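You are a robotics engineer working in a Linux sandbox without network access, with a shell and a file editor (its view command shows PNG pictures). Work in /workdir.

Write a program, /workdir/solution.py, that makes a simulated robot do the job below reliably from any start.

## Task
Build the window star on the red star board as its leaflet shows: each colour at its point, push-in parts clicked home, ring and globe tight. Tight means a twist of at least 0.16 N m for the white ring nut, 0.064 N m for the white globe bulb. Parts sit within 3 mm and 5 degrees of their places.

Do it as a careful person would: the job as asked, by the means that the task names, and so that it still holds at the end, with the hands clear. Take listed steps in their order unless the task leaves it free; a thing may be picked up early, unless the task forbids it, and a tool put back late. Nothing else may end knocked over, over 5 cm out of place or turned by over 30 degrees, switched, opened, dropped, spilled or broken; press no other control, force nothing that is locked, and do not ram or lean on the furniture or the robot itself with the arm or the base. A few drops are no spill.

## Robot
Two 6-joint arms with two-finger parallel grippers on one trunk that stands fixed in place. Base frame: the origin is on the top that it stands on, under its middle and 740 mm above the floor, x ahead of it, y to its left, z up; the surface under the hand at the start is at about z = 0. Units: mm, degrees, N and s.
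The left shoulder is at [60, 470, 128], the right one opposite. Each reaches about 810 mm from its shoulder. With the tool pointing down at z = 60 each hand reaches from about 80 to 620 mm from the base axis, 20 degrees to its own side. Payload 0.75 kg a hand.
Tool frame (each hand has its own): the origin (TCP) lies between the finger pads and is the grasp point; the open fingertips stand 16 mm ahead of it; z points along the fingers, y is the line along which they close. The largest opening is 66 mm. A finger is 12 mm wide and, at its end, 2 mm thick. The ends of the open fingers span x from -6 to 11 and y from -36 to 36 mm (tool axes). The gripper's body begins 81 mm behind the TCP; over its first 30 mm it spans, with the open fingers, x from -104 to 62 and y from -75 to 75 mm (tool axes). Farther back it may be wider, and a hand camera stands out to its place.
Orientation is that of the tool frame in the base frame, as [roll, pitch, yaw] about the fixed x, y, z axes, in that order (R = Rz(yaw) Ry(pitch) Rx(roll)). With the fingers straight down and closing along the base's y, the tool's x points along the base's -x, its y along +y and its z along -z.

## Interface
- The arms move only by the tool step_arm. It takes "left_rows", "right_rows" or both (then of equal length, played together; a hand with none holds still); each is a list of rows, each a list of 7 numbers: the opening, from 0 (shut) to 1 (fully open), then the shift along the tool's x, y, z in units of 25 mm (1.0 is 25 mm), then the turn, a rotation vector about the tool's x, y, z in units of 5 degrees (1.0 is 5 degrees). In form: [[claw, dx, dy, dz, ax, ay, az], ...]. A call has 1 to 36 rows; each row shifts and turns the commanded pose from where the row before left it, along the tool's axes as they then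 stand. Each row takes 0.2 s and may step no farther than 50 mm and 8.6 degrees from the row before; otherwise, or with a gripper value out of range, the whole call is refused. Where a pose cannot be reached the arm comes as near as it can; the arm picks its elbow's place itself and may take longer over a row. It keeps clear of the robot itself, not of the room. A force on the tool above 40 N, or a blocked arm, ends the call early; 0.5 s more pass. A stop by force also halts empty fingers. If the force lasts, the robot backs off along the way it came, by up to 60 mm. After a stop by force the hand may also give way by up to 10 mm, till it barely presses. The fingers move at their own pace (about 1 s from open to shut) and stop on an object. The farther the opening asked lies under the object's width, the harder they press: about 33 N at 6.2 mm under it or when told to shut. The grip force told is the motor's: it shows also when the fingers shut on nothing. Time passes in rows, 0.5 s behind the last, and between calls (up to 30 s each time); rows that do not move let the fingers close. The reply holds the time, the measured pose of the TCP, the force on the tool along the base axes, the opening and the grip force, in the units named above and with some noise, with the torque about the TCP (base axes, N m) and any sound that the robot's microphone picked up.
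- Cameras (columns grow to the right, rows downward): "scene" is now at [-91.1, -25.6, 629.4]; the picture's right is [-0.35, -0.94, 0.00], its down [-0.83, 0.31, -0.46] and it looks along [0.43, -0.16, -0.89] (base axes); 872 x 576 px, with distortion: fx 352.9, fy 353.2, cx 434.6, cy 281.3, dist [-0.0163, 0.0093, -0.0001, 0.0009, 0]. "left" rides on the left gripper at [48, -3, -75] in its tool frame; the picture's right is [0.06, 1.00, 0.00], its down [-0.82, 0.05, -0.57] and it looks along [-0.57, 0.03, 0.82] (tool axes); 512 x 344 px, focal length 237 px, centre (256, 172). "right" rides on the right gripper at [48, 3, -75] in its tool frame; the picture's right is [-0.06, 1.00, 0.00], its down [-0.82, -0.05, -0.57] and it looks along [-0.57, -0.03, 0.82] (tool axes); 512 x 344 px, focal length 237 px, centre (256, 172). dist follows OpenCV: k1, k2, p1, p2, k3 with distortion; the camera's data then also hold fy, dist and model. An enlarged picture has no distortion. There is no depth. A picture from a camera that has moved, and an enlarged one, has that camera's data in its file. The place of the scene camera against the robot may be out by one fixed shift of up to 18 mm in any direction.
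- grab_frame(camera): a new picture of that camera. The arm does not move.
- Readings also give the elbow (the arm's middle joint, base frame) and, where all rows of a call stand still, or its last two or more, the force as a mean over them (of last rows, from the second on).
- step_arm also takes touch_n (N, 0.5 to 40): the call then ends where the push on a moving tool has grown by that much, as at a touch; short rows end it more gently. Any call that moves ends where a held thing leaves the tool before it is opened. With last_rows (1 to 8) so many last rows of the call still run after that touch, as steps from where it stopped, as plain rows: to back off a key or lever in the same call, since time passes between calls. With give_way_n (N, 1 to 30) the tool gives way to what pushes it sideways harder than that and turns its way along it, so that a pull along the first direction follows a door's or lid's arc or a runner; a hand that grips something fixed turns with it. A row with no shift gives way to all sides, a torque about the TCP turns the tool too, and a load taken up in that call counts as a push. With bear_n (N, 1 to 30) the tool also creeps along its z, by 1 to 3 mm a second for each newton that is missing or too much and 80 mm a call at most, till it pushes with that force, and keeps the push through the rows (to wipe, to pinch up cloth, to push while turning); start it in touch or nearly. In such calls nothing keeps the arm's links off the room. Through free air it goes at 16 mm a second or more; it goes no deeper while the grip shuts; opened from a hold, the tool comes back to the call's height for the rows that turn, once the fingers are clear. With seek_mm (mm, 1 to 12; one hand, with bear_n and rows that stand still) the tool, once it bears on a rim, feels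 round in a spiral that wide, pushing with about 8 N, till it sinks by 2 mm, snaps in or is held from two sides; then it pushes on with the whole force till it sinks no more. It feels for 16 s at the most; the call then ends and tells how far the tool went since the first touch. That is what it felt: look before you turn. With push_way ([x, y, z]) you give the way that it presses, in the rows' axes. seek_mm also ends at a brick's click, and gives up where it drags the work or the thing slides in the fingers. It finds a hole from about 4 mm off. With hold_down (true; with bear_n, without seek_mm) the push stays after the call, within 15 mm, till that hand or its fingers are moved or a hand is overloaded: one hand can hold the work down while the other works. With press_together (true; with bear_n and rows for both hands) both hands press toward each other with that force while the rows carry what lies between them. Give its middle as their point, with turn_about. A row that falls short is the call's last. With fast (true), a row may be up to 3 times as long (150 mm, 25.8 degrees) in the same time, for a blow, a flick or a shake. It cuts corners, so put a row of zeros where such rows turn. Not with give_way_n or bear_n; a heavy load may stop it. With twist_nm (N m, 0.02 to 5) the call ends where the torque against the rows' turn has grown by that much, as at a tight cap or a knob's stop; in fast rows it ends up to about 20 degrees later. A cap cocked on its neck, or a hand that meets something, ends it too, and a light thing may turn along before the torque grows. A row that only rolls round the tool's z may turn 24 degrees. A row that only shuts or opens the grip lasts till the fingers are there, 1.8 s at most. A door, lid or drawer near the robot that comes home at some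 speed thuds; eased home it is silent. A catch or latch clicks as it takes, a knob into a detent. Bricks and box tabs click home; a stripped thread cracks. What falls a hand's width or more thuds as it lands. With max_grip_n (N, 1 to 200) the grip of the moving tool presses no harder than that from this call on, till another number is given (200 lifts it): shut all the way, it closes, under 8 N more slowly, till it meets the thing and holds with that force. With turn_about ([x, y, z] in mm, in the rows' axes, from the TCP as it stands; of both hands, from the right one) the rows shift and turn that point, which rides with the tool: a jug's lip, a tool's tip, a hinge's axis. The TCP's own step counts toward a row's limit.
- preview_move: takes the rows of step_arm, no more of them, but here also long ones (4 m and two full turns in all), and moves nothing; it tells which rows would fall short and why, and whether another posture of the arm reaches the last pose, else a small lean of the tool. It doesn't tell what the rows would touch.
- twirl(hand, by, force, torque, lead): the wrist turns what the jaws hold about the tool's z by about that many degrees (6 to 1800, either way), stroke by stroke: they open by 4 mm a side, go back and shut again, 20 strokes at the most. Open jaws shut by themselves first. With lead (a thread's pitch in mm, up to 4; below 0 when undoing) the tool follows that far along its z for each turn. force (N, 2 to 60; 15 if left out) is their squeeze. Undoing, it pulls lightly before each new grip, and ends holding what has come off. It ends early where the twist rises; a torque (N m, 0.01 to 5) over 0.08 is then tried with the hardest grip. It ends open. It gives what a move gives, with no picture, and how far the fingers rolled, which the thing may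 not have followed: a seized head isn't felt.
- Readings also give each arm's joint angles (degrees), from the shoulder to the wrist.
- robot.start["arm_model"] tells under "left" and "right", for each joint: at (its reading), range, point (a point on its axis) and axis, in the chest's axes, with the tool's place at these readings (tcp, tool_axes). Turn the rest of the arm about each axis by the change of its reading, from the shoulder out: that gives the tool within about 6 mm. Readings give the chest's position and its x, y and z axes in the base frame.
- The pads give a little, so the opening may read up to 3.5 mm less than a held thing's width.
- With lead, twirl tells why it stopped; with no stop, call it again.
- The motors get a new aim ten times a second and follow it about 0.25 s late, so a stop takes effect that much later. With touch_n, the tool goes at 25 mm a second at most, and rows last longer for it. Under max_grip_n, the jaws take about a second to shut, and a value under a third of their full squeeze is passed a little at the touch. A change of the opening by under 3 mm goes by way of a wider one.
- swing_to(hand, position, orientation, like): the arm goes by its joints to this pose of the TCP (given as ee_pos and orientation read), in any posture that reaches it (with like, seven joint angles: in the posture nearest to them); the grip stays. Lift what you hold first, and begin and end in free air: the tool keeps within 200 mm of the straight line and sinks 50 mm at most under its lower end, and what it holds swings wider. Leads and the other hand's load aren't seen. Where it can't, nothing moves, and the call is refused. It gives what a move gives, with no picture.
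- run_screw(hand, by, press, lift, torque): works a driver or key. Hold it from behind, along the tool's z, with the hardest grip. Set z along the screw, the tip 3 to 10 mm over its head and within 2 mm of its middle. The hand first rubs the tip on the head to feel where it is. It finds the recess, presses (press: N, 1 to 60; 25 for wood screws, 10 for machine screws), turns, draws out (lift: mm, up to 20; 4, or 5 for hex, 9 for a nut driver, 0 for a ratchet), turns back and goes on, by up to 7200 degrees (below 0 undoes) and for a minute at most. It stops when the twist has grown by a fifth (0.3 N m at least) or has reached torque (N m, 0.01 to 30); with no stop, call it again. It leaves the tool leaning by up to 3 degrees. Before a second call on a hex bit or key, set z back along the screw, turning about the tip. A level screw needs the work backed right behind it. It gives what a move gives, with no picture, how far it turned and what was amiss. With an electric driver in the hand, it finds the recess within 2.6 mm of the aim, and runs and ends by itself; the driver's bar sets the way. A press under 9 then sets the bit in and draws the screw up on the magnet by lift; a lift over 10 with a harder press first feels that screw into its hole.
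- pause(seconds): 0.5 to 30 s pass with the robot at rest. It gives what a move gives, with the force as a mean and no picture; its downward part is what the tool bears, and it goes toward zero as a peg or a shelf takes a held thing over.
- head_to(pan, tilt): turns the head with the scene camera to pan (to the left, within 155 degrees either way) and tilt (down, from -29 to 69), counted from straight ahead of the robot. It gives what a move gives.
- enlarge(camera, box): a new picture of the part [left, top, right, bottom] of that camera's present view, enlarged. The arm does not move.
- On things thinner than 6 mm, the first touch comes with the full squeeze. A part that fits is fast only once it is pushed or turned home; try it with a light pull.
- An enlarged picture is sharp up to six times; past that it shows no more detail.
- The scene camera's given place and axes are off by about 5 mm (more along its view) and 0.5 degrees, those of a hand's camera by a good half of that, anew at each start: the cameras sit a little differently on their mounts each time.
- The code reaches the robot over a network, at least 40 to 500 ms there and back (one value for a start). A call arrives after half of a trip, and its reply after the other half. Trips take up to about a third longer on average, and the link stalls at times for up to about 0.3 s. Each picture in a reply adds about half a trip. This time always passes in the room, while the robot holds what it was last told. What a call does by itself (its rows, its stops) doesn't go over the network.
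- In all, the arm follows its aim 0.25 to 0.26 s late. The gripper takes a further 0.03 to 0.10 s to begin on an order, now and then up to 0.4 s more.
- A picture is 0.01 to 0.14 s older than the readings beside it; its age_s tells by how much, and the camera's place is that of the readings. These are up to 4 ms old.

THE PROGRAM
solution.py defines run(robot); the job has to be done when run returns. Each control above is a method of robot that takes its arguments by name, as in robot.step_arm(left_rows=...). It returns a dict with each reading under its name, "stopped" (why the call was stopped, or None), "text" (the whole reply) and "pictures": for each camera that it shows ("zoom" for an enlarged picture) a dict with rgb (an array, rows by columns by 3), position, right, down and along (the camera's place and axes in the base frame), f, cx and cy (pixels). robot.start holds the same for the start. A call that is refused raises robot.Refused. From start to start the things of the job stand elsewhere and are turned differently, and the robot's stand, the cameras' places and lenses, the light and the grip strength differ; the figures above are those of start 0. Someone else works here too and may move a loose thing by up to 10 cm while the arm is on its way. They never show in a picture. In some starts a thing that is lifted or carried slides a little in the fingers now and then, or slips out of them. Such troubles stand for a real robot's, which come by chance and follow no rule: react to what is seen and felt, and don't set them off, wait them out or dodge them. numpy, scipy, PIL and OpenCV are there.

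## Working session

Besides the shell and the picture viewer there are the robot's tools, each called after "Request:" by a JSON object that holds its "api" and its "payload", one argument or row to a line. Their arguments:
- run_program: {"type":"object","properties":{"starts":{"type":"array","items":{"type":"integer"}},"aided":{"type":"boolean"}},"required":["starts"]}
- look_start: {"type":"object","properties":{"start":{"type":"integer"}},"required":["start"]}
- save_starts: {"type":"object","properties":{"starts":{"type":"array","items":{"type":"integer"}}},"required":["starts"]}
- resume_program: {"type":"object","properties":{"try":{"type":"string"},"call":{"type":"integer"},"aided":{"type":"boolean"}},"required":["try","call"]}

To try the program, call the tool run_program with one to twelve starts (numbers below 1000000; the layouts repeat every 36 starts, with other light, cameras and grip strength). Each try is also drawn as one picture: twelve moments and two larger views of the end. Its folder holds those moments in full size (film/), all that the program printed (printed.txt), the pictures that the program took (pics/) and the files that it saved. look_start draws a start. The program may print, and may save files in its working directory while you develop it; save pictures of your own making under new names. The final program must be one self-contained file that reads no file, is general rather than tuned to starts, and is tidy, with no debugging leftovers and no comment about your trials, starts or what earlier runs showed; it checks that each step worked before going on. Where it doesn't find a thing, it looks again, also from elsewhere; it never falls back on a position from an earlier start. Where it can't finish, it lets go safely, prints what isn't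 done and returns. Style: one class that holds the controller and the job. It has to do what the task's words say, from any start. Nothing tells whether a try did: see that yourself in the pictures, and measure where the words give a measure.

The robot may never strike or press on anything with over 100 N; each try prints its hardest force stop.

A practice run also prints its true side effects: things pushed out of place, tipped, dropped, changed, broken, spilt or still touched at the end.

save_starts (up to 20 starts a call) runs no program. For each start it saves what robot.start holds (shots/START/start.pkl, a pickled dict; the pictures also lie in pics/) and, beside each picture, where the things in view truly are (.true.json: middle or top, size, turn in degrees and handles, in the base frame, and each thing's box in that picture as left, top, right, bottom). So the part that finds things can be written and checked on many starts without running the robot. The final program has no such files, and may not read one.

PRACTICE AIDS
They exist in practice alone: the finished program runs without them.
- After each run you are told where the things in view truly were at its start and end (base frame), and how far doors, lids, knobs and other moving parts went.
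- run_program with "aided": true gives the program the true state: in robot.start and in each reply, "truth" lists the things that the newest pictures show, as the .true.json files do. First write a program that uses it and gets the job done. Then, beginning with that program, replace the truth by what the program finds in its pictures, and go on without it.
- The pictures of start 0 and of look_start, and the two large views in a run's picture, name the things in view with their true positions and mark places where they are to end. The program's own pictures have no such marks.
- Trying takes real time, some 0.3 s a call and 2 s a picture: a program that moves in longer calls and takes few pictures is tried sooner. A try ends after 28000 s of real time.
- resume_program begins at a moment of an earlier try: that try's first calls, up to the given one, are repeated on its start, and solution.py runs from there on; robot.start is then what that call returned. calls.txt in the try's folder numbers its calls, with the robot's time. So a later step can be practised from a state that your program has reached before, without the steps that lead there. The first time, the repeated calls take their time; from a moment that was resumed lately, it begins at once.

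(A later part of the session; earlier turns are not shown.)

```bash
cd /workdir && cat src/a_head.py src/c_kit.py
```

```text
"""Builds the window star on the red star board.

The head camera finds the board and the parts. Each arm is then calibrated against the board with
its hand camera. Every part is looked at before it is gripped, measured in the fingers, set on its
place and looked at again. Lengths are in mm, angles in degrees, poses are 4 x 4 matrices.
"""
import itertools
import math
import re
from collections import Counter

import cv2
import numpy as np
from scipy.ndimage import gaussian_filter1d

cv2.setNumThreads(1)

X, Y, Z = np.eye(3)

# ---------------------------------------------------------------- poses


def unit(vector):
    vector = np.asarray(vector, float)
    return vector / (np.linalg.norm(vector, axis=-1, keepdims=True) + 1e-12)


def turn(vector):
    """The rotation matrix of a rotation vector."""
    return cv2.Rodrigues(np.radians(np.asarray(vector, float)))[0]


def turn_of(rotation):
    """The rotation vector of a rotation matrix."""
    return np.degrees(cv2.Rodrigues(np.ascontiguousarray(rotation[:3, :3]))[0].ravel())


def pose_of(position=(0, 0, 0), rotation=np.eye(3)):
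    pose = np.eye(4)
    pose[:3, :3], pose[:3, 3] = rotation, position
    return pose


def inverse(pose):
    return pose_of(-pose[:3, :3].T @ pose[:3, 3], pose[:3, :3].T)


def carry(pose, points):
    return np.asarray(points, float) @ pose[:3, :3].T + pose[:3, 3]


def shifted(pose, shift):
    return pose_of(pose[:3, 3] + shift, pose[:3, :3])


def moved(pose, step):
    """The pose shifted by step[:3] and turned about its own origin by step[3:], in outer axes."""
    return pose_of(pose[:3, 3] + step[:3], turn(step[3:]) @ pose[:3, :3])


def step_between(start, end):
    return np.r_[end[:3, 3] - start[:3, 3], turn_of(end[:3, :3] @ start[:3, :3].T)]


def angle_between(first, second):
    return math.degrees(math.acos(np.clip(unit(first) @ unit(second), -1, 1)))


def lean(first, second):
    """The smallest rotation that takes one direction to another."""
    axis = np.cross(first, second)
    if np.linalg.norm(axis) < 1e-9:
        axis = np.cross(first, X if abs(first[0]) < 0.9 else Y)
    return turn(unit(axis) * angle_between(first, second))


def axis_pose(centre, axis):
    """A pose with its z along this axis and its y level."""
    return pose_of(centre, turn(Z * bearing(axis)) @ turn(Y * angle_between(Z, axis)))


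def heading(degrees):
    return np.array([math.cos(math.radians(degrees)), math.sin(math.radians(degrees)), 0.0])


def bearing(vector):
    return math.degrees(math.atan2(vector[1], vector[0]))


def wrapped(degrees, period=360):
    return (degrees + period / 2) % period - period / 2


# ---------------------------------------------------------------- arms

SIDE = {"right": 1, "left": -1}
DOWN = np.diag([-1.0, 1.0, -1.0])
FULL_OPENING = 66.0
CAMERA_MOUNT = np.array([47.6, 2.8, -75.5])
# The fingers touch at their tips first. Gripped there at this tilt, a part's axis points at the camera.
PINCH = np.array([3.7, 0.0, 13.0])
CAMERA_TILT = -26.0
# A joint rests short of its aim by its slack, give or take its friction.
USUAL_SLACK = np.array([0.0, -0.7, 0.2, 0.2, -0.4, 0.0])
FRICTION = np.array([0.23, 0.7, 0.38, 0.0, 0.0, 0.1])
# The torque, in N m, that the shoulder, the elbow and the last joint read when they turn freely.
SHOULDER_DRAG, ELBOW_DRAG, WRIST_DRAG = 0.84, 0.78, 0.15
# N m for each degree that a joint stands off its aim.
STIFFNESS = np.array([0.75, 3.0, 3.0, 0.18, 0.65, 0.18])
# Six joint offsets, three sags, the shift of the arm's base, the shift and the turn of its camera.
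ERROR_DOUBT = np.array([1, 0.4, 0.4, 2, 2, 3, 0.5, 0.5, 0.5, 12, 12, 3, 3, 3, 3, 0.3, 0.3, 0.3])


def arm_geometry(start, hand):
    """Link lengths and joint ranges, taken from the robot's own model."""
    model = start["arm_model"][hand]
    points = np.array(model["point"]) + np.round(start["chest position"])
    shoulder, elbow, wrist = points[1], points[3], points[5]
    outward = heading(SIDE[hand] * model["at"][0])
    upper = elbow - shoulder
    return {
        "side": SIDE[hand],
        "shoulder": shoulder,
        "upper": np.linalg.norm(upper),
        "crook": math.degrees(math.atan2(upper @ outward, upper[2])) - model["at"][1],
        "fore": np.linalg.norm(wrist - elbow),
        "hand": np.linalg.norm(np.array(model["tcp"]) - model["point"][5]),
        "range": np.delete(np.array(model["range"]), 2, axis=0),
    }


def forward(arm, joints):
    """The tool's pose at these joint angles."""
    waist = turn(Z * arm["side"] * joints[0])
    elbow = arm["shoulder"] + waist @ turn(Y * (joints[1] + arm["crook"])) @ Z * arm["upper"]
    fore = waist @ turn(Y * (joints[1] + joints[2]))
    tool = fore @ turn(Z * arm["side"] * joints[3]) @ turn(Y * joints[4]) @ turn(Z * arm["side"] * joints[5])
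    return pose_of(elbow + fore[:, 2] * arm["fore"] + tool[:, 2] * arm["hand"], tool)


def backward(arm, tool):
    """The joint angles, elbow up, for a pose of the tool; None beyond the arm's length."""
    wrist = tool[:3, 3] - tool[:3, 2] * arm["hand"] - arm["shoulder"]
    out, upper, fore = math.hypot(wrist[0], wrist[1]), arm["upper"], arm["fore"]
    cosine = (out ** 2 + wrist[2] ** 2 - upper ** 2 - fore ** 2) / (2 * upper * fore)
    if abs(cosine) >= 1:
        return None
    bend = math.acos(cosine)
    rise = math.atan2(out, wrist[2]) - math.atan2(fore * math.sin(bend), upper + fore * cosine)
    waist = bearing(wrist)
    rest = (turn(Z * waist) @ turn(Y * math.degrees(rise + bend))).T @ tool[:3, :3]
    return np.array([
        arm["side"] * waist,
        math.degrees(rise) - arm["crook"],
        math.degrees(bend) + arm["crook"],
        arm["side"] * bearing(rest[:, 2]),
        math.degrees(math.acos(np.clip(rest[2, 2], -1, 1))),
        arm["side"] * math.degrees(math.atan2(rest[2, 1], -rest[2, 0])),
    ])


def new_arm(start, hand):
    """An arm with its calibration (`errors`), its last reading and the pose that it was last told (`aim`)."""
    arm, read = arm_geometry(start, hand), read_pose(start, hand)
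    camera = picture_pose(start["pictures"][hand])
    mount = pose_of(CAMERA_MOUNT * [1, SIDE[hand], 1], read[:3, :3].T @ camera[:3, :3])
    arm.update(read=read, mount=mount, camera_shift=(camera - read @ mount)[:3, 3], errors=np.zeros(len(ERROR_DOUBT)),
               picture=start["pictures"][hand], sightings=[], wall=-math.inf, slack=USUAL_SLACK.copy(), lead=np.zeros(6),
               opening=FULL_OPENING, part=None, hold=None, held=None)
    arm["aim"] = forward(arm, backward(arm, read) + USUAL_SLACK)
    return arm


def read_pose(reading, hand):
    roll, pitch, yaw = reading[f"{hand}_orientation"]
    return pose_of(reading[f"{hand}_ee_pos"], turn(Z * yaw) @ turn(Y * pitch) @ turn(X * roll))


def joint_errors(joints, errors):
    """What the joints truly stand beyond their readings: fixed offsets and sag under the arm's weight."""
    upper, fore, hand = np.sin(np.radians([joints[1], joints[1] + joints[2], joints[1] + joints[2] + joints[4]]))
    return errors[:6] + [0, errors[6] * upper, errors[7] * (fore - 1), 0, errors[8] * hand, 0]


def tool_at(arm, joints, errors=None):
    """Where the tool truly is when the joints read so."""
    errors = arm["errors"] if errors is None else errors
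    return shifted(forward(arm, joints + joint_errors(joints, errors)), errors[9:12])


def joints_for(arm, tool):
    """What the joints read when the tool truly is there; None out of reach."""
    joints = backward(arm, shifted(tool, -arm["errors"][9:12]))
    if joints is None:
        return None
    return joints - joint_errors(joints - arm["errors"][:6], arm["errors"])


def levers(arm, joints, point):
    """The torque, in N m, that each joint takes for one newton along each axis at a point of the tool."""
    moves = np.array([carry(forward(arm, joints + step), point) for step in 0.1 * np.eye(6)]) - carry(forward(arm, joints), point)
    return np.degrees(moves * 10) / 1000


def give(arm, joints):
    """How far each joint is aimed ahead for one newton of push straight down."""
    return levers(arm, joints, 0 * X) @ -Z / STIFFNESS


def true_mount(arm, errors=None):
    return moved(arm["mount"], (arm["errors"] if errors is None else errors)[12:])


def calibrate(arm, board):
    """Fits the arm's errors to all that its camera has seen of the board and of its own fingers."""
    def miss(sighting, errors):
        seen = true_mount(arm, errors) @ sighting["seen"]
        if sighting["joints"] is None:
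            return step_between(np.eye(4), seen)
        return step_between(board, tool_at(arm, sighting["joints"], errors) @ seen)

    errors = arm["errors"]
    stiffness, pull = np.diag(ERROR_DOUBT ** -2), -errors * ERROR_DOUBT ** -2
    for sighting in arm["sightings"]:
        now = miss(sighting, errors)
        if "jacobian" not in sighting or len(arm["sightings"]) < 12:
            sighting["jacobian"] = np.array([(miss(sighting, errors + step) - now) * 10
                                             for step in 0.1 * np.eye(len(errors))]).T
        weighted = sighting["jacobian"].T @ sighting["weight"]
        stiffness, pull = stiffness + weighted @ sighting["jacobian"], pull - weighted @ now
    arm["errors"] = errors + np.linalg.solve(stiffness, pull)


# ---------------------------------------------------------------- the kit
# The board's frame has its origin on the table under the centre pin and its x towards the hanger.

MAT_TOP = 11.0
BOARD_TOP = 23.0
STAR_TOP = 40.0
MAT = box_corners(430, -450, -135.5, 161)
PINS = [heading(72 * k) * 72 for k in range(5)]
BOARD = drawing(border(star_corners(125, 62), BOARD_TOP, "board", 4))
BOARD_AND_MAT = drawing(border(star_corners(125, 62), BOARD_TOP, "board", 4) + border(MAT, MAT_TOP, "mat", 12))
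TILTS = (0, 180, *(way * tilt for tilt in (15, 25, 35, 45, 55, 62, 70, 90, 110, 125, 135, 145, 155, 165) for way in (1, -1)))
TOP_TILTS = tuple(tilt for tilt in TILTS if abs(tilt) <= 110)
BULB_COLOURS = ("yellow", "red", "blue", "orange", "purple")


def arc(radius, height, first, last, count):
    return [(radius * math.cos(a), height + radius * math.sin(a)) for a in np.radians(np.linspace(first, last, count))]


def gold_star():
    """Its origin lies in the middle of its underside."""
    edges = border(star_corners(118, 58), 3, "gold", 4) + ring(Z * 16, 15, "any", 24, -1)
    for pin in PINS:
        edges += ring(pin + Z * 3, 9, "any", 12, -1)
    plate = [(*(point * share - Z * 1.5), 2.5) for point, *_ in border(star_corners(115, 56), 3, "gold", 12, 0)
             for share in ([1, 1, 1], [0.6, 0.6, 1])]
    collar = [(*(heading(30 * k) * 15 + Z * 10), 6.5) for k in range(12)]
    return {**drawing(edges), "balls": np.array(plate + collar), "hull": np.array(star_corners(60, 50)),
            "low": 0.0, "high": 16.0, "radius": 118.0}


SHAPES = {
    "star": gold_star(),
    "sleeve": lathe([(5.2, 0), (11, 0), (11, 14), (8, 14), (8, 38.7), (6.7, 40), (5.2, 40), (4.1, 38.9), (4.1, 26),
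                     (0, 26), (0, 13), (4.1, 13), (4.1, 1.1)], [(40, "green")], 20),
    "holder": lathe([(7.9, 0), (18.9, 0), (18.9, 14), (13.9, 14), (13.9, 48.5), (12.5, 50), (7.9, 50), (6.7, 48.8),
                     (6.7, 31), (0, 31), (0, 15), (6.7, 15), (6.7, 1.2)], [(50, "white")], 25),
    "nut": lathe([(14.4, 0), (22, 0), (22, 12), (14.4, 12)], [(12, "white")], 6),
    "globe": lathe([(0, 0), (3.3, 0), (5.9, 3), (5.9, 17), (7.4, 20), *arc(20.1, 40.1, -60, 90, 21)],
                   [(20.5, "any"), (60, "white")], 30, [(5.9, height) for height in (5.8, 8.6, 11.4, 14.2, 16.9)]),
    "cup": lathe([(8.7, 0), (16, 0), (18.4, 3.5), (18.4, 14), (17, 14), (17, 4), (8.7, 1.2)], [(14, "any")], 7),
    "fuse": lathe([(0, 0), (3.2, 0), (3.2, 6), (2.9, 6), (2.9, 26), (3.2, 26), (3.2, 32), (0, 32)], [(32, "glass")], 16),
    **{colour: lathe([(0, 0), (2.4, 0), (3.4, 1), (3.4, 12), (7.3, 12), (7.3, 22), (6.9, 22), (8.5, 26), (9.4, 30),
                      (9.5, 34), (8.8, 39), (7.3, 44), (5.0, 49), (2.2, 54), (0, 54)], [(22.5, "green"), (54, colour)], 27)
       for colour in BULB_COLOURS},
}


def holding(width, opening, height, rise=0, pinch=PINCH, blind=(0, 0), tilts=TILTS, roll=0):
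    """How a part is held: its width between the fingers, their opening before that, the height on the
    part where they pinch and its rise for a grip from the side, the point on the tool that pinches, and
    how near to the part's axis the camera should not look, with the cost of doing so."""
    def grip(tilt, spin):
        rotation = turn(Z * spin) @ turn(Y * -tilt) @ DOWN @ turn(Z * roll)
        return pose_of(Z * (height + rise * math.sin(math.radians(min(abs(tilt), 90))) ** 2) - rotation @ pinch, rotation)

    return {"width": width, "opening": opening, "height": height, "pinch": np.array(pinch, float), "blind": blind,
            "grips": {tilt: [(spin, grip(tilt, spin)) for spin in range(0, 360, 12)] for tilt in tilts}}


HOLDS = {
    "fuse": holding(6.4, 22, 0, tilts=(90, -90, 70, -70, 110, -110)),
    "holder": holding(28, 44, -5.5, 8, blind=(20, 4), tilts=TOP_TILTS),
    "sleeve": holding(16, 32, 1.5, 4, blind=(20, 4), tilts=TOP_TILTS),
    "star": holding(42, 58, 10),
    "nut": holding(44, 60, -1, pinch=(1, 0, 13)),
    "cup": holding(37, 52, 1),
    "globe": holding(40, 56, 10, pinch=(1, 0, 10), blind=(50, 15)),
    **dict.fromkeys(BULB_COLOURS, holding(15, 34, -5.8, -2, blind=(35, 4))),
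}
# Holds that will only do for taking a part out of a tight corner.
SPARE_HOLDS = {
    "fuse": [holding(32, 46, 0, pinch=(6.5, 0, 13), tilts=(90, -90), roll=90),
             *(holding(6.4, 22, end, pinch=(3.7, 3, 13), tilts=(90, -90)) for end in (10, -10))],
    "holder": [holding(38, 52, -18), holding(28, 42, 14, tilts=TOP_TILTS)],
    "sleeve": [holding(22, 36, -13), holding(16, 30, 12, tilts=TOP_TILTS)],
    "globe": [holding(40, 54, 10, pinch=(1, 0, 10))],
    **dict.fromkeys(BULB_COLOURS, [holding(19, 33, 5)]),
}


def mouth(*rings):
    """The top of a sleeve or of the holder, as circles of (radius, depth)."""
    return drawing([edge for radius, depth in rings for edge in ring(-Z * depth, radius, "any", 28)])


def step(kind, poses, entry, force, socket=None, twist=None, thread=0):
    """A place on the board: the part's poses there, how far it slides in, the push that this may take,
    the mouth that it goes into or over with its position, the twist that makes it tight and the length
    of its thread."""
    return {"kind": kind, "poses": poses, "entry": entry, "force": force, "socket": socket, "twist": twist, "thread": thread}


SLEEVE_MOUTHS = [(mouth((6.7, 0), (5.2, 0), (4.1, 1.1)), pin + Z * 63) for pin in PINS]
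HOLDER_MOUTH = (mouth((12.5, 0), (7.9, 0), (6.7, 1.2)), Z * 73)
LIGHT, FIRM = 5, 30
PITCH = 2.0
STEPS = [
    step("fuse", [axis_pose((-40, 0, 29.5), Y * way) for way in (1, -1)], 5, FIRM),
    step("holder", [pose_of(Z * 48)], 14, FIRM),
    *[step("sleeve", [pose_of(pin + Z * 43)], 12, FIRM) for pin in PINS],
    step("star", [pose_of(Z * 37)], 36, LIGHT),
    step("nut", [pose_of(Z * 65)], 14, LIGHT, HOLDER_MOUTH, 0.16, 6),
    *[step("cup", [pose_of(pin + Z * 48)], 22, LIGHT, socket) for pin, socket in zip(PINS, SLEEVE_MOUTHS)],
    *[step(colour, [pose_of(pin + Z * 78)], 12, FIRM, socket)
      for colour, pin, socket in zip(BULB_COLOURS, PINS, SLEEVE_MOUTHS)],
    step("globe", [pose_of(Z * 94)], 9, LIGHT, HOLDER_MOUTH, 0.064, 5),
]
# The places whose parts can be pushed on before the gold star covers them, and at the end.
LAYERS = (STEPS[:7], STEPS[-6:])
NAMES = {"fuse": "glass fuse", "holder": "white lamp holder", "sleeve": "green lamp sleeve", "star": "gold star",
         "nut": "white ring nut", "cup": "silver reflector cup", "globe": "white globe bulb",
         **{colour: f"{colour} bulb" for colour in BULB_COLOURS}}
# Where the head camera looks for parts, and where a part may be put down for a new grip.
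TILES = [*((x, y, 20) for y in (-410, -150, 110, 330) for x in (65, -165)), (240, -480, 20), (-350, -170, 20), (-350, 250, 20)]
SPOTS = [*((-195, y, 0) for y in (60, 0, 120, -60, -120, -180)), *((x, y, MAT_TOP) for y in (-210, -290, 290) for x in (30, -50))]
# The angles from the upright at which a part may be let go there, each with the angle at which it comes to rest.
SETTLES = {"star": {0: 0}, "nut": {0: 0}, "cup": {0: 0, 45: 0, 90: 90}, "fuse": {90: 90}, "holder": {0: 0, 98: 98},
           "sleeve": {0: 0, 96: 96}, "globe": {70: 70, 130: 70}, **{colour: {86: 86} for colour in BULB_COLOURS}}


def ramp(value, zero, one):
    return np.clip((value - zero) / (one - zero), 0, 1)


def colour_map(view, colour):
    """How much each pixel looks like a colour, from 0 to 1."""
    maps = view["maps"]
    if "chroma" not in maps:
        logs = np.log(cv2.GaussianBlur(view["rgb"], (0, 0), 0.8) + 4)
        maps["chroma"] = logs[..., 0] - logs[..., 1], logs[..., 2] - logs[..., 1], np.exp(logs.max(axis=2))
    if colour not in maps:
        red, blue, light = maps["chroma"]
        maps[colour] = {
            "mat": lambda: ramp(blue - red, 0.02, 0.22) * ramp(abs(red + blue + 0.07), 0.3, 0.15) * ramp(light, 35, 80),
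            "board": lambda: ramp(red + blue, 0.02, 0.25) * ramp(blue, 0.3, 0.15) * ramp(light, 30, 110),
            "gold": lambda: ramp(blue + 1.3 * red, -0.3, -0.6) * ramp(red, 0.05, 0.15) * ramp(light, 25, 70),
            "green": lambda: ramp(red + 0.5 * blue, -0.17, -0.35) * ramp(red, 0.22, 0.1) * ramp(blue, 0.12, 0.0),
            "white": lambda: ramp(red - blue, -0.12, 0.05) * ramp(red - blue, 0.75, 0.5) * ramp(light, 50, 75)
            * ramp(red + blue, 0.2, 0.08),
            "yellow": lambda: ramp(blue + 1.3 * red, -0.4, -0.9) * ramp(red, 0.1, 0.18) * ramp(red, 0.58, 0.48),
            "orange": lambda: ramp(red, 0.52, 0.68) * ramp(red, 1.2, 1.0) * ramp(blue, -0.5, -0.9),
            "red": lambda: ramp(red, 0.85, 1.2) * ramp(blue, -1.3, -1.0) * ramp(blue, 0.45, 0.25),
            "blue": lambda: ramp(blue, 0.22, 0.45) * ramp(red, 0.2, 0.0),
            "silver": lambda: glints(view) * ramp(red - blue, -0.25, -0.1) * ramp(red - blue, 0.65, 0.45),
            "glass": lambda: ramp(faded(view, red - blue), 0.04, 0.2) * ramp(light, 45, 70) * ramp(abs(red + blue), 0.5, 0.3)
            * ramp(red - blue, -0.25, -0.15) * ramp(red, 0.46, 0.3),
            "purple": lambda: ramp(blue, 0.15, 0.4) * ramp(red, 0.05, 0.3),
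        }[colour]().astype(np.float32)
    return maps[colour]


def glints(view):
    """Spots of a few mm that are paler than what lies round them, as on polished metal."""
    pale = np.log(cv2.GaussianBlur(view["rgb"], (0, 0), 0.7).min(axis=2) + 12)
    size = round(9 * scale_at(view, middle_of(view)))
    return ramp(cv2.morphologyEx(pale, cv2.MORPH_TOPHAT, np.ones((max(size, 3),) * 2)), 0.15, 0.55)


def faded(view, warmth):
    """How much greyer each pixel is than the wood round it."""
    size = 2 * round(9 * scale_at(view, middle_of(view))) + 3
    around = cv2.medianBlur(np.clip(warmth * 80 + 100, 0, 255).astype(np.uint8), min(size, 255)) / 80 - 1.25
    return np.maximum(around, 0.75) - warmth


def white_balance(rgb):
    """The channel gains that give the mat its usual colour; None where too little of it shows."""
    red, green, blue = cv2.split(cv2.GaussianBlur(rgb, (0, 0), 1).astype(np.float32) + 4)
    mat = (blue > 1.15 * red) & (green > 1.05 * red) & (blue > green) & (blue < 1.45 * green) & (green > 40)
    if mat.sum() < 3000:
        return None
    return np.array([78, 96, 109]) / np.median(rgb[mat], axis=0)
```

```bash
cd /workdir && cat src/d_fit.py src/fb_find.py
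```

```text
# ---------------------------------------------------------------- pictures


def picture_pose(picture):
    axes = np.array([picture["right"], picture["down"], picture["along"]], float).T
    left, _, right = np.linalg.svd(axes)
    return pose_of(picture["position"], left @ right)


def make_view(picture, pose, balance=np.ones(3)):
    """A picture with its camera's pose; `cover` marks the pixels that are left out of fits."""
    return {
        "rgb": picture["rgb"].astype(np.float32) * np.asarray(balance, np.float32),
        "pose": pose,
        "f": picture["f"],
        "centre": np.array([picture["cx"], picture["cy"]]) - 0.5,
        "maps": {},
        "cover": np.zeros(picture["rgb"].shape[:2], np.uint8),
    }


def project(view, points):
    seen = (np.asarray(points, float) - view["pose"][:3, 3]) @ view["pose"][:3, :3]
    return seen[..., :2] / np.maximum(seen[..., 2:], 1.0) * view["f"] + view["centre"]


def rays_of(view, pixels):
    flat = (np.asarray(pixels, float) - view["centre"]) / view["f"]
    return unit(np.concatenate([flat, np.ones_like(flat[..., :1])], axis=-1) @ view["pose"][:3, :3].T)


def on_level(view, pixels, height):
    rays, eye = rays_of(view, pixels), view["pose"][:3, 3]
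    return eye + rays * (height - eye[2]) / np.minimum(rays[..., 2:], -1e-3)


def middle_of(view):
    return on_level(view, np.array(view["cover"].shape[::-1]) / 2, 15)


def scale_at(view, points):
    """Pixels to the mm."""
    return view["f"] / np.maximum((points - view["pose"][:3, 3]) @ view["pose"][:3, 2], 30)


def shrunk(view, factor):
    """The view at a lower resolution."""
    rgb = cv2.resize(view["rgb"], None, fx=factor, fy=factor, interpolation=cv2.INTER_AREA)
    cover = cv2.resize(view["cover"], rgb.shape[1::-1], interpolation=cv2.INTER_NEAREST)
    return dict(view, rgb=rgb, cover=cover, maps={}, f=view["f"] * factor, centre=(view["centre"] + 0.5) * factor - 0.5)


def cut(view, centre, radius, scale):
    """A square of the view round a point, at so many pixels to the mm."""
    half = math.ceil(radius * scale_at(view, centre))
    corner = np.round(project(view, centre)) - half
    shift, size = np.c_[np.eye(2), -corner], (2 * half, 2 * half)
    square = dict(view, centre=view["centre"] - corner, cover=cv2.warpAffine(view["cover"], shift, size, borderValue=255),
                  rgb=cv2.warpAffine(view["rgb"], shift, size, flags=cv2.INTER_NEAREST, borderMode=cv2.BORDER_REPLICATE))
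    return shrunk(square, scale / scale_at(view, centre))


def in_picture(view, pixels, margin=3):
    rows, columns = view["rgb"].shape[:2]
    return (pixels >= margin).all(axis=-1) & (pixels <= [columns - 1 - margin, rows - 1 - margin]).all(axis=-1)


def sample(image, pixels):
    """The image's values at a row or a grid of pixels."""
    grid = np.asarray(pixels, np.float32)
    values = cv2.remap(image, grid if grid.ndim == 3 else grid[None], None, cv2.INTER_LINEAR,
                       borderMode=cv2.BORDER_REPLICATE)
    return values if grid.ndim == 3 else values[0]


def across_edges(view, points, tangents, normals):
    """The directions in the picture that cross these edges outwards."""
    pixels = project(view, points)
    across = unit(project(view, points + 0.1 * tangents) - pixels)[:, ::-1] * [-1, 1]
    across[((project(view, points + 0.1 * normals) - pixels) * across).sum(axis=1) < 0] *= -1
    return across


def find_edges(view, shape, pose, spread, by_colour):
    """Searches across the shape's outline for edges, about three spreads (mm) to either side."""
    eye = view["pose"][:3, 3]
    points, tangents, normals, colours = outline(shape, carry(inverse(pose), eye))
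    points, tangents, normals = carry(pose, points), tangents @ pose[:3, :3].T, normals @ pose[:3, :3].T
    keep = in_picture(view, project(view, points)) & ((points - eye) @ view["pose"][:3, 2] > 20)
    if keep.any():
        keep &= sample(view["cover"], project(view, points)) == 0
    if keep.sum() < 3:
        return None
    points, tangents, normals, colours = points[keep], tangents[keep], normals[keep], colours[keep]
    pixels = project(view, points)
    across = across_edges(view, points, tangents, normals)
    along = across[:, ::-1] * [1, -1]

    seen = (points - eye) @ view["pose"][:3, :3]
    scale = view["f"] / seen[:, 2]
    gain = np.c_[across, -(across * seen[:, :2]).sum(axis=1) / seen[:, 2]] @ view["pose"][:3, :3].T * scale[:, None]
    jacobian = np.c_[gain, np.radians(np.cross(points - pose[:3, 3], gain))]

    width = max(spread * np.median(scale), 1.0)
    offsets = np.linspace(-1, 1, 41) * (3 * width + 4)
    pitch = offsets[1] - offsets[0]
    grid = pixels[:, None] + across[:, None] * offsets[None, :, None]
    blur = max(0.8 / pitch, 0.8)
    strip = sum(sample(view["rgb"], grid + along[:, None] * shift) for shift in (-1.2, 0, 1.2)) / 3
    slope = gaussian_filter1d(strip, blur, axis=1, order=1) * blur
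    strength = np.linalg.norm(slope, axis=2) / (12 + 0.15 * strip.mean(axis=(1, 2)))[:, None]
    for colour in set(colours) - {"inner", "any"}:
        chosen = colours == colour
        shade = sample(colour_map(view, colour), grid[chosen])
        if by_colour or colour == "glass":
            strength[chosen] = -5 * blur * gaussian_filter1d(shade, blur, axis=1, order=1)
        else:
            drop = -2.5 * 3 * blur * gaussian_filter1d(shade, 3 * blur, axis=1, order=1)
            strength[chosen] *= np.clip(0.3 + 2 * drop, 0.3, 1)
    strength = np.maximum(strength - 0.06, 0) * in_picture(view, grid, 1)
    strength *= cv2.dilate(sample(view["cover"], grid), np.ones((1, 5))) == 0

    before, peak, after = strength[:, :-2], strength[:, 1:-1], strength[:, 2:]
    is_peak = (peak > before) & (peak >= after)
    places = offsets[1:-1] + pitch * 0.5 * (before - after) / np.minimum(before - 2 * peak + after, -1e-6) * is_peak
    power = peak ** 2 * is_peak
    quality = power / (power + 0.02 + 0.25 * power.max(axis=1, keepdims=True))
    return {"jacobian": jacobian, "places": places, "quality": quality, "width": width, "colours": colours,
            "pixels": pixels, "across": across, "scale": scale, "total": len(keep)}


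def fit(views, shape, pose, doubt, spreads, prior=None):
    """Moves a shape until its outline lies on the edges in the views.

    doubt holds the standard deviations of the prior pose (shift, turn), spreads the falling
    search widths in mm. The result holds the pose, its information matrix, and the share and
    number of outline points that found an edge.
    """
    prior = pose if prior is None else prior
    stiffness = np.diag(np.asarray(doubt, float) ** -2) if np.ndim(doubt) == 1 else doubt
    for stage, spread in enumerate(spreads):
        found = [find_edges(view, shape, pose, spread, stage < len(spreads) - 2) for view in views]
        found = [edges for edges in found if edges is not None]
        if not found:
            return {"pose": pose, "information": np.zeros((6, 6)), "share": 0.0, "count": 0.0}
        step = np.zeros(6)
        for narrowing in (1.0, 0.8, 0.6, 0.5):
            information, pull, matched = np.zeros((6, 6)), -stiffness @ step_between(prior, pose), []
            for edges in found:
                jacobian, width = edges["jacobian"], max(edges["width"] * narrowing, 0.7)
                misses = edges["places"] - (jacobian @ step)[:, None]
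                weights = edges["quality"] / (1 + 0.5 * (misses / width) ** 2) ** 2
                best = np.arange(len(weights)), weights.argmax(axis=1)
                weight = weights[best] / width ** 2
                information += jacobian.T @ (jacobian * weight[:, None])
                pull += jacobian.T @ (weight * edges["places"][best])
                matched.append(np.minimum(weights[best] / 0.6, 1))
            step = np.linalg.solve(information + stiffness, pull)
        pose = moved(pose, step)
    matched = np.concatenate(matched)
    return {"pose": pose, "information": information, "share": matched.mean(), "count": matched.sum(),
            "matched": matched, "edges": found[0]}


def weight_of(found, floor):
    """How much a fit counts: its information, but no surer than the standard deviations in floor."""
    covariance = 4 * np.linalg.inv(found["information"] + 1e-6 * np.eye(6)) + np.diag(np.square(floor))
    return np.linalg.inv(covariance)


def blobs(mask, smallest):
    """The pixels of each patch of a mask, the largest first."""
    count, labels, stats, _ = cv2.connectedComponentsWithStats(mask.astype(np.uint8))
    patches = []
    for label in sorted(range(1, count), key=lambda label: -stats[label, cv2.CC_STAT_AREA]):
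        left, top, width, height, area = stats[label]
        if area >= smallest:
            patches.append(np.argwhere(labels[top:top + height, left:left + width] == label)[:, ::-1] + [left, top])
    return patches


def finger_corners(opening):
    """The outline of each finger as the hand's camera sees it, in the tool's frame."""
    corners = np.array([(-32.5, 8.7, -70), (-1.2, 0, 15.8), (8.6, 0, 15.8), (8.6, 2, 15.8), (15.9, 18.2, -21),
                        (15.9, 120, -21), (-32.5, 120, -70)])
    return [(corners + Y * opening / 2) * [1, side, 1] for side in (1, -1)]


def finger_drawing(opening):
    return drawing([(start + (end - start) * share, unit(end - start), X + Y, "any")
                    for corners in finger_corners(opening)
                    for start, end in (corners[[1, 0]], corners[[1, 2]], corners[[3, 4]])
                    for share in np.linspace(0.15, 0.7, 10)])


def finger_cover(view, tool, opening):
    cover = np.zeros(view["rgb"].shape[:2], np.uint8)
    for corners in finger_corners(opening):
        pixels = np.round(project(view, carry(tool, corners))).astype(np.int32)
        cv2.fillPoly(cover, [pixels], 255)
        cv2.polylines(cover, [pixels], True, 255, round(view["f"] / 35))
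    return cover


def cover_up(view, shape, pose, margin=0.0):
    """Leaves out of later fits all that a thing hides."""
    points = outline(shape, carry(inverse(pose), view["pose"][:3, 3]))[0]
    hull = cv2.convexHull(np.round(project(view, carry(pose, points))).astype(np.int32))
    if (pose[:3, 3] - view["pose"][:3, 3]) @ view["pose"][:3, 2] > 30:
        cv2.fillPoly(view["cover"], [hull], 255)
        cv2.polylines(view["cover"], [hull], True, 255, 1 + round(2 * margin * scale_at(view, pose[:3, 3])))


def spreads_for(kind):
    """The search widths for fitting a part from close by; fluted rims are matched loosely."""
    return [3, 2, 1.2, 0.8, 0.8] if kind in ("nut", "cup") else [3, 2, 1, 0.5, 0.35]


# ---------------------------------------------------------------- finding parts

# The colour that gives a part away, the share of its outline that usually shows, and the angles
# from the upright at which it rests by itself and at which it may lean on something.
LOOKS = {
    "star": ("gold", 0.9, (0,), ()),
    "globe": ("white", 1.1, (0, 70, 180), (125,)),
    "holder": ("white", 0.65, (0, 98, 180), (75,)),
    "nut": ("white", 0.68, (0,), (30, 55, 90)),
    **{colour: (colour, 0.66, (0, 86), (45, 72, 100)) for colour in BULB_COLOURS},
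    "sleeve": ("green", 0.78, (0, 96, 180), (70, 120)),
    "cup": ("silver", 0.58, (0, 180), (22, 45, 90, 150)),
    "fuse": ("glass", 1.0, (90,), (55, 125)),
}


def off_bench(room, points):
    """How far points lie beyond the table's free top: behind the leaflets, the walls or the basket."""
    local = carry(inverse(room["board"]), points)
    x, y = local[..., 0], local[..., 1]
    behind = np.minimum((local - X * LEAFLET_FOOT) @ turn(Y * LEAFLET_LEAN) @ X, y - LEAFLET_END + 10)
    return np.max([behind, WALL - y, y - 435, -440 - x, x - 365], axis=0)


def rests(room, kind, pose, eye):
    """The pose slid along the line of sight onto each level, as (how far it floats or cuts in, pose); the best first."""
    hull, ray, found = carry(pose, SHAPES[kind]["hull"]), pose[:3, 3] - eye, []
    foot = hull[hull[:, 2] < hull[:, 2].min() + 2].mean(axis=0)
    for level in (room["deck"], MAT_TOP, 0.0):
        shift = ray * (level - hull[:, 2].min()) / min(ray[2], -1)
        gaps = floor_gaps(room, np.r_[[foot], hull] + shift)
        found.append((max(gaps[0], -gaps.min()), shifted(pose, shift)))
    return sorted(found, key=lambda rest: rest[0])


def edge_maps(view):
    """For each of eight directions, how near each pixel is to an edge that faces that way."""
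    if "edges" not in view["maps"]:
        smooth = cv2.GaussianBlur(view["rgb"], (0, 0), 0.6)
        right, down = cv2.Sobel(smooth, -1, 1, 0, scale=1 / 8), cv2.Sobel(smooth, -1, 0, 1, scale=1 / 8)
        doubled = ((right + 1j * down) ** 2).sum(axis=2)
        strength = ramp(np.sqrt(np.abs(doubled)) / (12 + 0.15 * smooth.mean(axis=2)), 0.08, 0.35) * (view["cover"] == 0)
        maps = [(strength * np.maximum(np.cos(np.angle(doubled) - math.tau * k / 8), 0) ** 2).astype(np.float32)
                for k in range(8)]
        view["maps"]["edges"] = np.array([cv2.GaussianBlur(edges, (0, 0), 0.8) for edges in maps])
    return view["maps"]["edges"]


def seeds_of(view, colour, open_ground):
    """The pixels round which a colour gathers, the strongest first."""
    blur, least = {"gold": (25, 0.4), "silver": (3, 0.08), "glass": (3, 0.3)}.get(colour, (4, 0.3))
    shade = cv2.GaussianBlur(colour_map(view, colour) * (open_ground & (view["cover"] == 0)), (0, 0), blur)
    pixels = np.argwhere((shade > least) & (shade == cv2.dilate(shade, np.ones((21, 21)))))
    return [pixel[::-1] for pixel in sorted(pixels, key=lambda pixel: -shade[tuple(pixel)])[:14]]


def ways_to_rest(kind, tilts):
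    if kind == "star":
        return [turn(Z * yaw) for yaw in range(0, 72, 4)]
    span = 180 if kind == "fuse" else 360
    return [turn(Z * yaw) @ turn(Y * tilt) for tilt in tilts
            for yaw in np.linspace(0, span, round(17 * math.sin(math.radians(tilt))) + 1, False)]


def guesses_at(view, kind, seed, rotations):
    """For each rotation, the pose near a seed that suits a coarse view best, with its score; the best first."""
    edges, width = edge_maps(view), view["rgb"].shape[1]
    shifts, guesses = np.array(list(itertools.product(range(-22, 23, 2), repeat=2))), []

    def pick(maps, pixels, layers=0):
        places = np.round(pixels).astype(int) @ [1, width] + layers * edges[0].size
        return maps.take(places + (shifts @ [1, width])[:, None], mode="clip")

    for rotation in rotations:
        pose = pose_of(seed, rotation)
        points, tangents, normals, colours = outline(SHAPES[kind], carry(inverse(pose), view["pose"][:3, 3]))
        pixels = project(view, carry(pose, points))
        across = across_edges(view, carry(pose, points), tangents @ rotation.T, normals @ rotation.T)
        hits = pick(edges, pixels, np.round(np.arctan2(across[:, 1], across[:, 0]) * 16 / math.tau).astype(int) % 8)
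        scores, painted = hits.mean(axis=1), (colours != "inner") & (colours != "any")
        for colour in set(colours[painted]):
            inside, outside = (pick(colour_map(view, colour), (pixels + way * across)[colours == colour]) for way in (-2.5, 2.5))
            scores += 0.6 * (inside - 0.5 * outside).sum(axis=1) / painted.sum()
        if kind == "globe":
            scores += (hits[:, ~painted] - 0.15).sum(axis=1) / 80
        centre = on_level(view, project(view, seed) + shifts[scores.argmax()], seed[2])
        guesses.append((scores.max(), pose_of(centre, rotation)))
    return sorted(guesses, key=lambda guess: -guess[0])


def merit(view, kind, found):
    """How well a fit shows that the part is there: about 1 for a part in plain sight."""
    if found["count"] < 15:
        return 0.0
    edges, matched, pose = found["edges"], found["matched"], found["pose"]
    painted = (edges["colours"] != "inner") & (edges["colours"] != "any")
    sides = np.round(np.arctan2(*edges["across"].T) * 6 / math.tau).astype(int) % 6
    score = np.average(matched, weights=1 / (np.bincount(sides)[sides] + 8))
    if kind == "fuse":
        aside = unit(np.cross(pose[:3, 2], pose[:3, 3] - view["pose"][:3, 3]))
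        spots = [[carry(pose, Z * z) + aside * y for y in (-6, -1.8, 0, 1.8, 6)] for z in (-20, *range(-14, 15, 2), 20)]
        glass = sample(colour_map(view, "glass"), project(view, spots))
        bar = glass[1:-1, 1:4].max(axis=1).mean() - glass[:, [0, 4]].mean() - 0.7 * glass[[0, -1], 1:4].mean()
        score = ramp(bar, 0.2, 1) * ramp(glass[4:-4, 1:4].mean(), 0.2, 0.6) * (0.8 + 0.4 * score)
    elif kind == "cup":
        disc = [heading(angle) * radius for angle in range(0, 360, 15) for radius in (10, 13, 16)]
        score *= ramp(sample(colour_map(view, "silver"), project(view, carry(pose, disc))).mean(), 0.01, 0.08)
    elif painted.any():
        if kind == "globe":
            score = matched[painted].mean() + max((matched[~painted] - 0.3).sum() / 120, -0.03)
        inside = edges["pixels"] - 2 * edges["scale"][:, None] * edges["across"]
        fill = [sample(colour_map(view, colour), inside[edges["colours"] == colour]) for colour in set(edges["colours"][painted])]
        score *= ramp(np.concatenate(fill).mean(), 0.1, 0.5)
    return score * ramp(len(painted) / edges["total"], 0.3, 0.7) / LOOKS[kind][1]


def settle(room, view, kind, pose):
    """Fits a guess to the view."""
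    eye, tilt = view["pose"][:3, 3], angle_between(Z, pose[:3, 2])
    lean_doubt = 12 if round(tilt) in LOOKS[kind][3] else 0.3 if abs(pose[2, 2]) > 0.995 or kind == "fuse" else 5
    finest = max(spreads_for(kind)[-1], 1.3 / scale_at(view, pose[:3, 3]))
    for spreads in ([3, 2, 1.5, 1.2], [1.2, finest]):
        found = fit([view], SHAPES[kind], rests(room, kind, pose, eye)[0][1], [5, 5, 1.5, lean_doubt, lean_doubt, 12], spreads)
        pose = found["pose"]
    tilt = angle_between(Z, pose[:3, 2])
    if kind != "star":
        pose = axis_pose(pose[:3, 3], Z if tilt < 8 else -Z if tilt > 172 else pose[:3, 2])
    score = merit(view, kind, found) + 0.08 * any(abs(tilt - rest) < 8 for rest in LOOKS[kind][2])
    hull = carry(pose, SHAPES[kind]["hull"])
    score *= ramp(off_bench(room, hull).max(), 16, 8)
    levels = rests(room, kind, pose, eye)
    score *= 1 - 0.2 * ramp(levels[0][0], 2.5, 6)
    if kind == "fuse" and abs(tilt - 90) > 8 and (abs(tilt - 90) > 48 or floor_gaps(room, pose[None, :3, 3])[0] > 8):
        score *= 0.5
    return {"kind": kind, "pose": levels[0][1], "merit": score, "placed": False,
            "others": [other for misfit, other in levels[1:] if misfit < 3.5]}


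def recognise(room, view, kind, ray, tilts):
    """The best fit of a part near a line of sight."""
    eye, reach = view["pose"][:3, 3], {"star": 190, "fuse": 44}.get(kind, 62)
    seed = eye + ray * (8 + 0.8 * SHAPES[kind]["high"] * (kind != "fuse") - eye[2]) / min(ray[2], -0.1)
    guesses = guesses_at(cut(view, seed, reach, 62 / reach), kind, seed, ways_to_rest(kind, tilts))
    fine, fits, best = cut(view, seed, reach, min(scale_at(view, seed), 2.5)), [], {"merit": 0.0}
    for rank, (score, pose) in enumerate(guesses):
        if score < 0.25 or best["merit"] > 1.05:
            break
        promising = rank < (2 if best["merit"] < 0.45 else 8 if best["merit"] < 0.9 else 4) and score > guesses[0][0] - 0.15
        if promising or pose[2, 2] > 0.99 and kind != "star":
            fits.append(settle(room, fine, kind, pose))
            best = max(fits, key=lambda part: part["merit"])
    for part in fits:
        if part["merit"] > max(best["merit"] - 0.25, 0.5) and all(differ(kind, part["pose"], pose) for pose in (best["pose"], *best["others"])):
            best["others"].append(part["pose"])
    return best


def likeliest(fits, prior):
    """The fit with the most edges to show for it, counting a change from the prior pose against it."""
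    def evidence(found):
        change = np.linalg.norm(step_between(prior, found["pose"]) / [4, 4, 4, 2, 2, 2])
        return found["count"] * (1 - 0.33 / max(found["share"], 0.01)) - 2.5 * math.log1p(change ** 2) ** 0.5 - change / 5

    return max(fits, key=evidence)


def swivelled(view, found, prior):
    """A fit of the globe with its screw tried in all nearby directions about its ball."""
    ball = pose_of(Z * HOLDS["globe"]["height"])
    starts = [found["pose"] @ ball @ pose_of(0 * X, turn([*angles, 0])) @ inverse(ball)
              for angles in itertools.product(range(-35, 36, 7), repeat=2) if math.hypot(*angles) < 38]
    return likeliest([found] + [fit([view], SHAPES["globe"], start, [2, 2, 2, 3, 3, 3], [0.7, 0.35]) for start in starts], prior)


def refit(view, kind, pose):
    """Fits a part to a close view, near the pose that it is thought to have; returns (merit, pose)."""
    def rating(found):
        score = max(merit(view, kind, found), 0.8 * found["share"] * (kind != "fuse" and found["count"] > 30))
        return score - 0.02 * max(np.linalg.norm(found["pose"][:3, 3] - centre) - 3, 0)

    centre, reach, upright = pose[:3, 3], 190 if kind == "star" else 44, abs(pose[2, 2]) > 0.995
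    rotations = [turn(Z * yaw) @ pose[:3, :3] for yaw in ([0] if upright else range(-40, 41, 10))]
    guesses = guesses_at(cut(view, centre, reach, 70 / reach), kind, centre, rotations)
    level = upright or kind == "fuse" and abs(pose[2, 2]) < 0.1
    doubt = [4, 4, 1, 0.3, 0.3, 8] if level else [4, 4, 1, 5, 5, 8]
    found = max((fit([view], SHAPES[kind], guess, doubt, spreads_for(kind)) for _, guess in guesses[:3]), key=rating)
    if kind == "globe" and not upright:
        found = swivelled(view, found, found["pose"])
    return rating(found), seated(kind, pose, [found["pose"]])


def fit_held(view, kind, held):
    """Fits a part to a view in the tool's frame; it may have slid or turned between the fingers."""
    shape = dict(SHAPES[kind], paint=[(0, "any")]) if kind == "fuse" else SHAPES[kind]
    pinch, spreads = pose_of(HOLDS[kind]["pinch"]), spreads_for(kind)
    starts = [pinch @ pose_of(Z * slide, turn(Y * angle)) @ inverse(pinch) @ held
              for slide, angle in ((0, 0), (6, 0), (-5, 0), (0, 12), (0, -12), (0, 25), (0, -25), (0, 40), (0, -40))]
    fits = [fit([view], shape, start, [3, 2, 2, 3, 3, 3], spreads) for start in starts]
    found = likeliest([fit([view], shape, held, [3, 2, 2, 1, 0.03, 1], spreads), *fits], held)
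    return swivelled(view, found, held) if kind == "globe" else found


def differ(kind, first, second):
    """Whether two poses of a part call for different grips."""
    angle = angle_between(first[:3, 2], second[:3, 2])
    return np.linalg.norm(first[:3, 3] - second[:3, 3]) > 8 or (min(angle, 180 - angle) if kind == "fuse" else angle) > 10


def in_full_view(view, part):
    return in_picture(view, project(view, carry(part["pose"], SHAPES[part["kind"]]["hull"])), 0).all()


def find_parts(room, view, kinds, known):
    """The parts of these kinds that a view shows in full, apart from the known ones; upright ones are tried first."""
    view = dict(view, cover=view["cover"].copy())
    for part in known:
        if part["kind"] != "star":
            cover_up(view, SHAPES[part["kind"]], part["pose"], 2)
    small, parts = shrunk(view, min(0.8 / scale_at(view, middle_of(view)), 1)), []
    pixels = np.indices(small["cover"].shape)[::-1].transpose(1, 2, 0)
    low, high = ((off_bench(room, points) < -3) & (scale_at(view, points) > 0.5)
                 for points in (on_level(small, pixels, 6), on_level(small, pixels, 50)))
    for upright in (True, False):
        for colour in dict.fromkeys(LOOKS[kind][0] for kind in LOOKS if kind in kinds):
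            for pixel in seeds_of(small, colour, low if colour in ("white", "silver", "glass") else high):
                if small["cover"][pixel[1], pixel[0]]:
                    continue
                best = max((recognise(room, view, kind, rays_of(small, pixel), (LOOKS[kind][2] + LOOKS[kind][3])[:1 if upright else None])
                            for kind in kinds if LOOKS[kind][0] == colour), key=lambda part: part["merit"])
                D.seen.append((colour, upright, on_level(small, pixel, 15), best))  #dev
                if best["merit"] > (0.98 if upright else 0.55) and not any(overlap(best, other) for other in known):
                    parts += [best] * bool(in_full_view(view, best))
                    for picture in (view, small) * bool(best["merit"] > 0.75):
                        cover_up(picture, SHAPES[best["kind"]], best["pose"], 2)
    return distinct(parts)


def distinct(parts):
    """The best of each group of finds that claim one place, the best first."""
    parts = sorted(parts, key=lambda part: -part["merit"])
    return [part for rank, part in enumerate(parts) if not any(overlap(part, other) for other in parts[:rank])]


def overlap(part, other):
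    return np.linalg.norm(part["pose"][:3, 3] - other["pose"][:3, 3]) < 12
```

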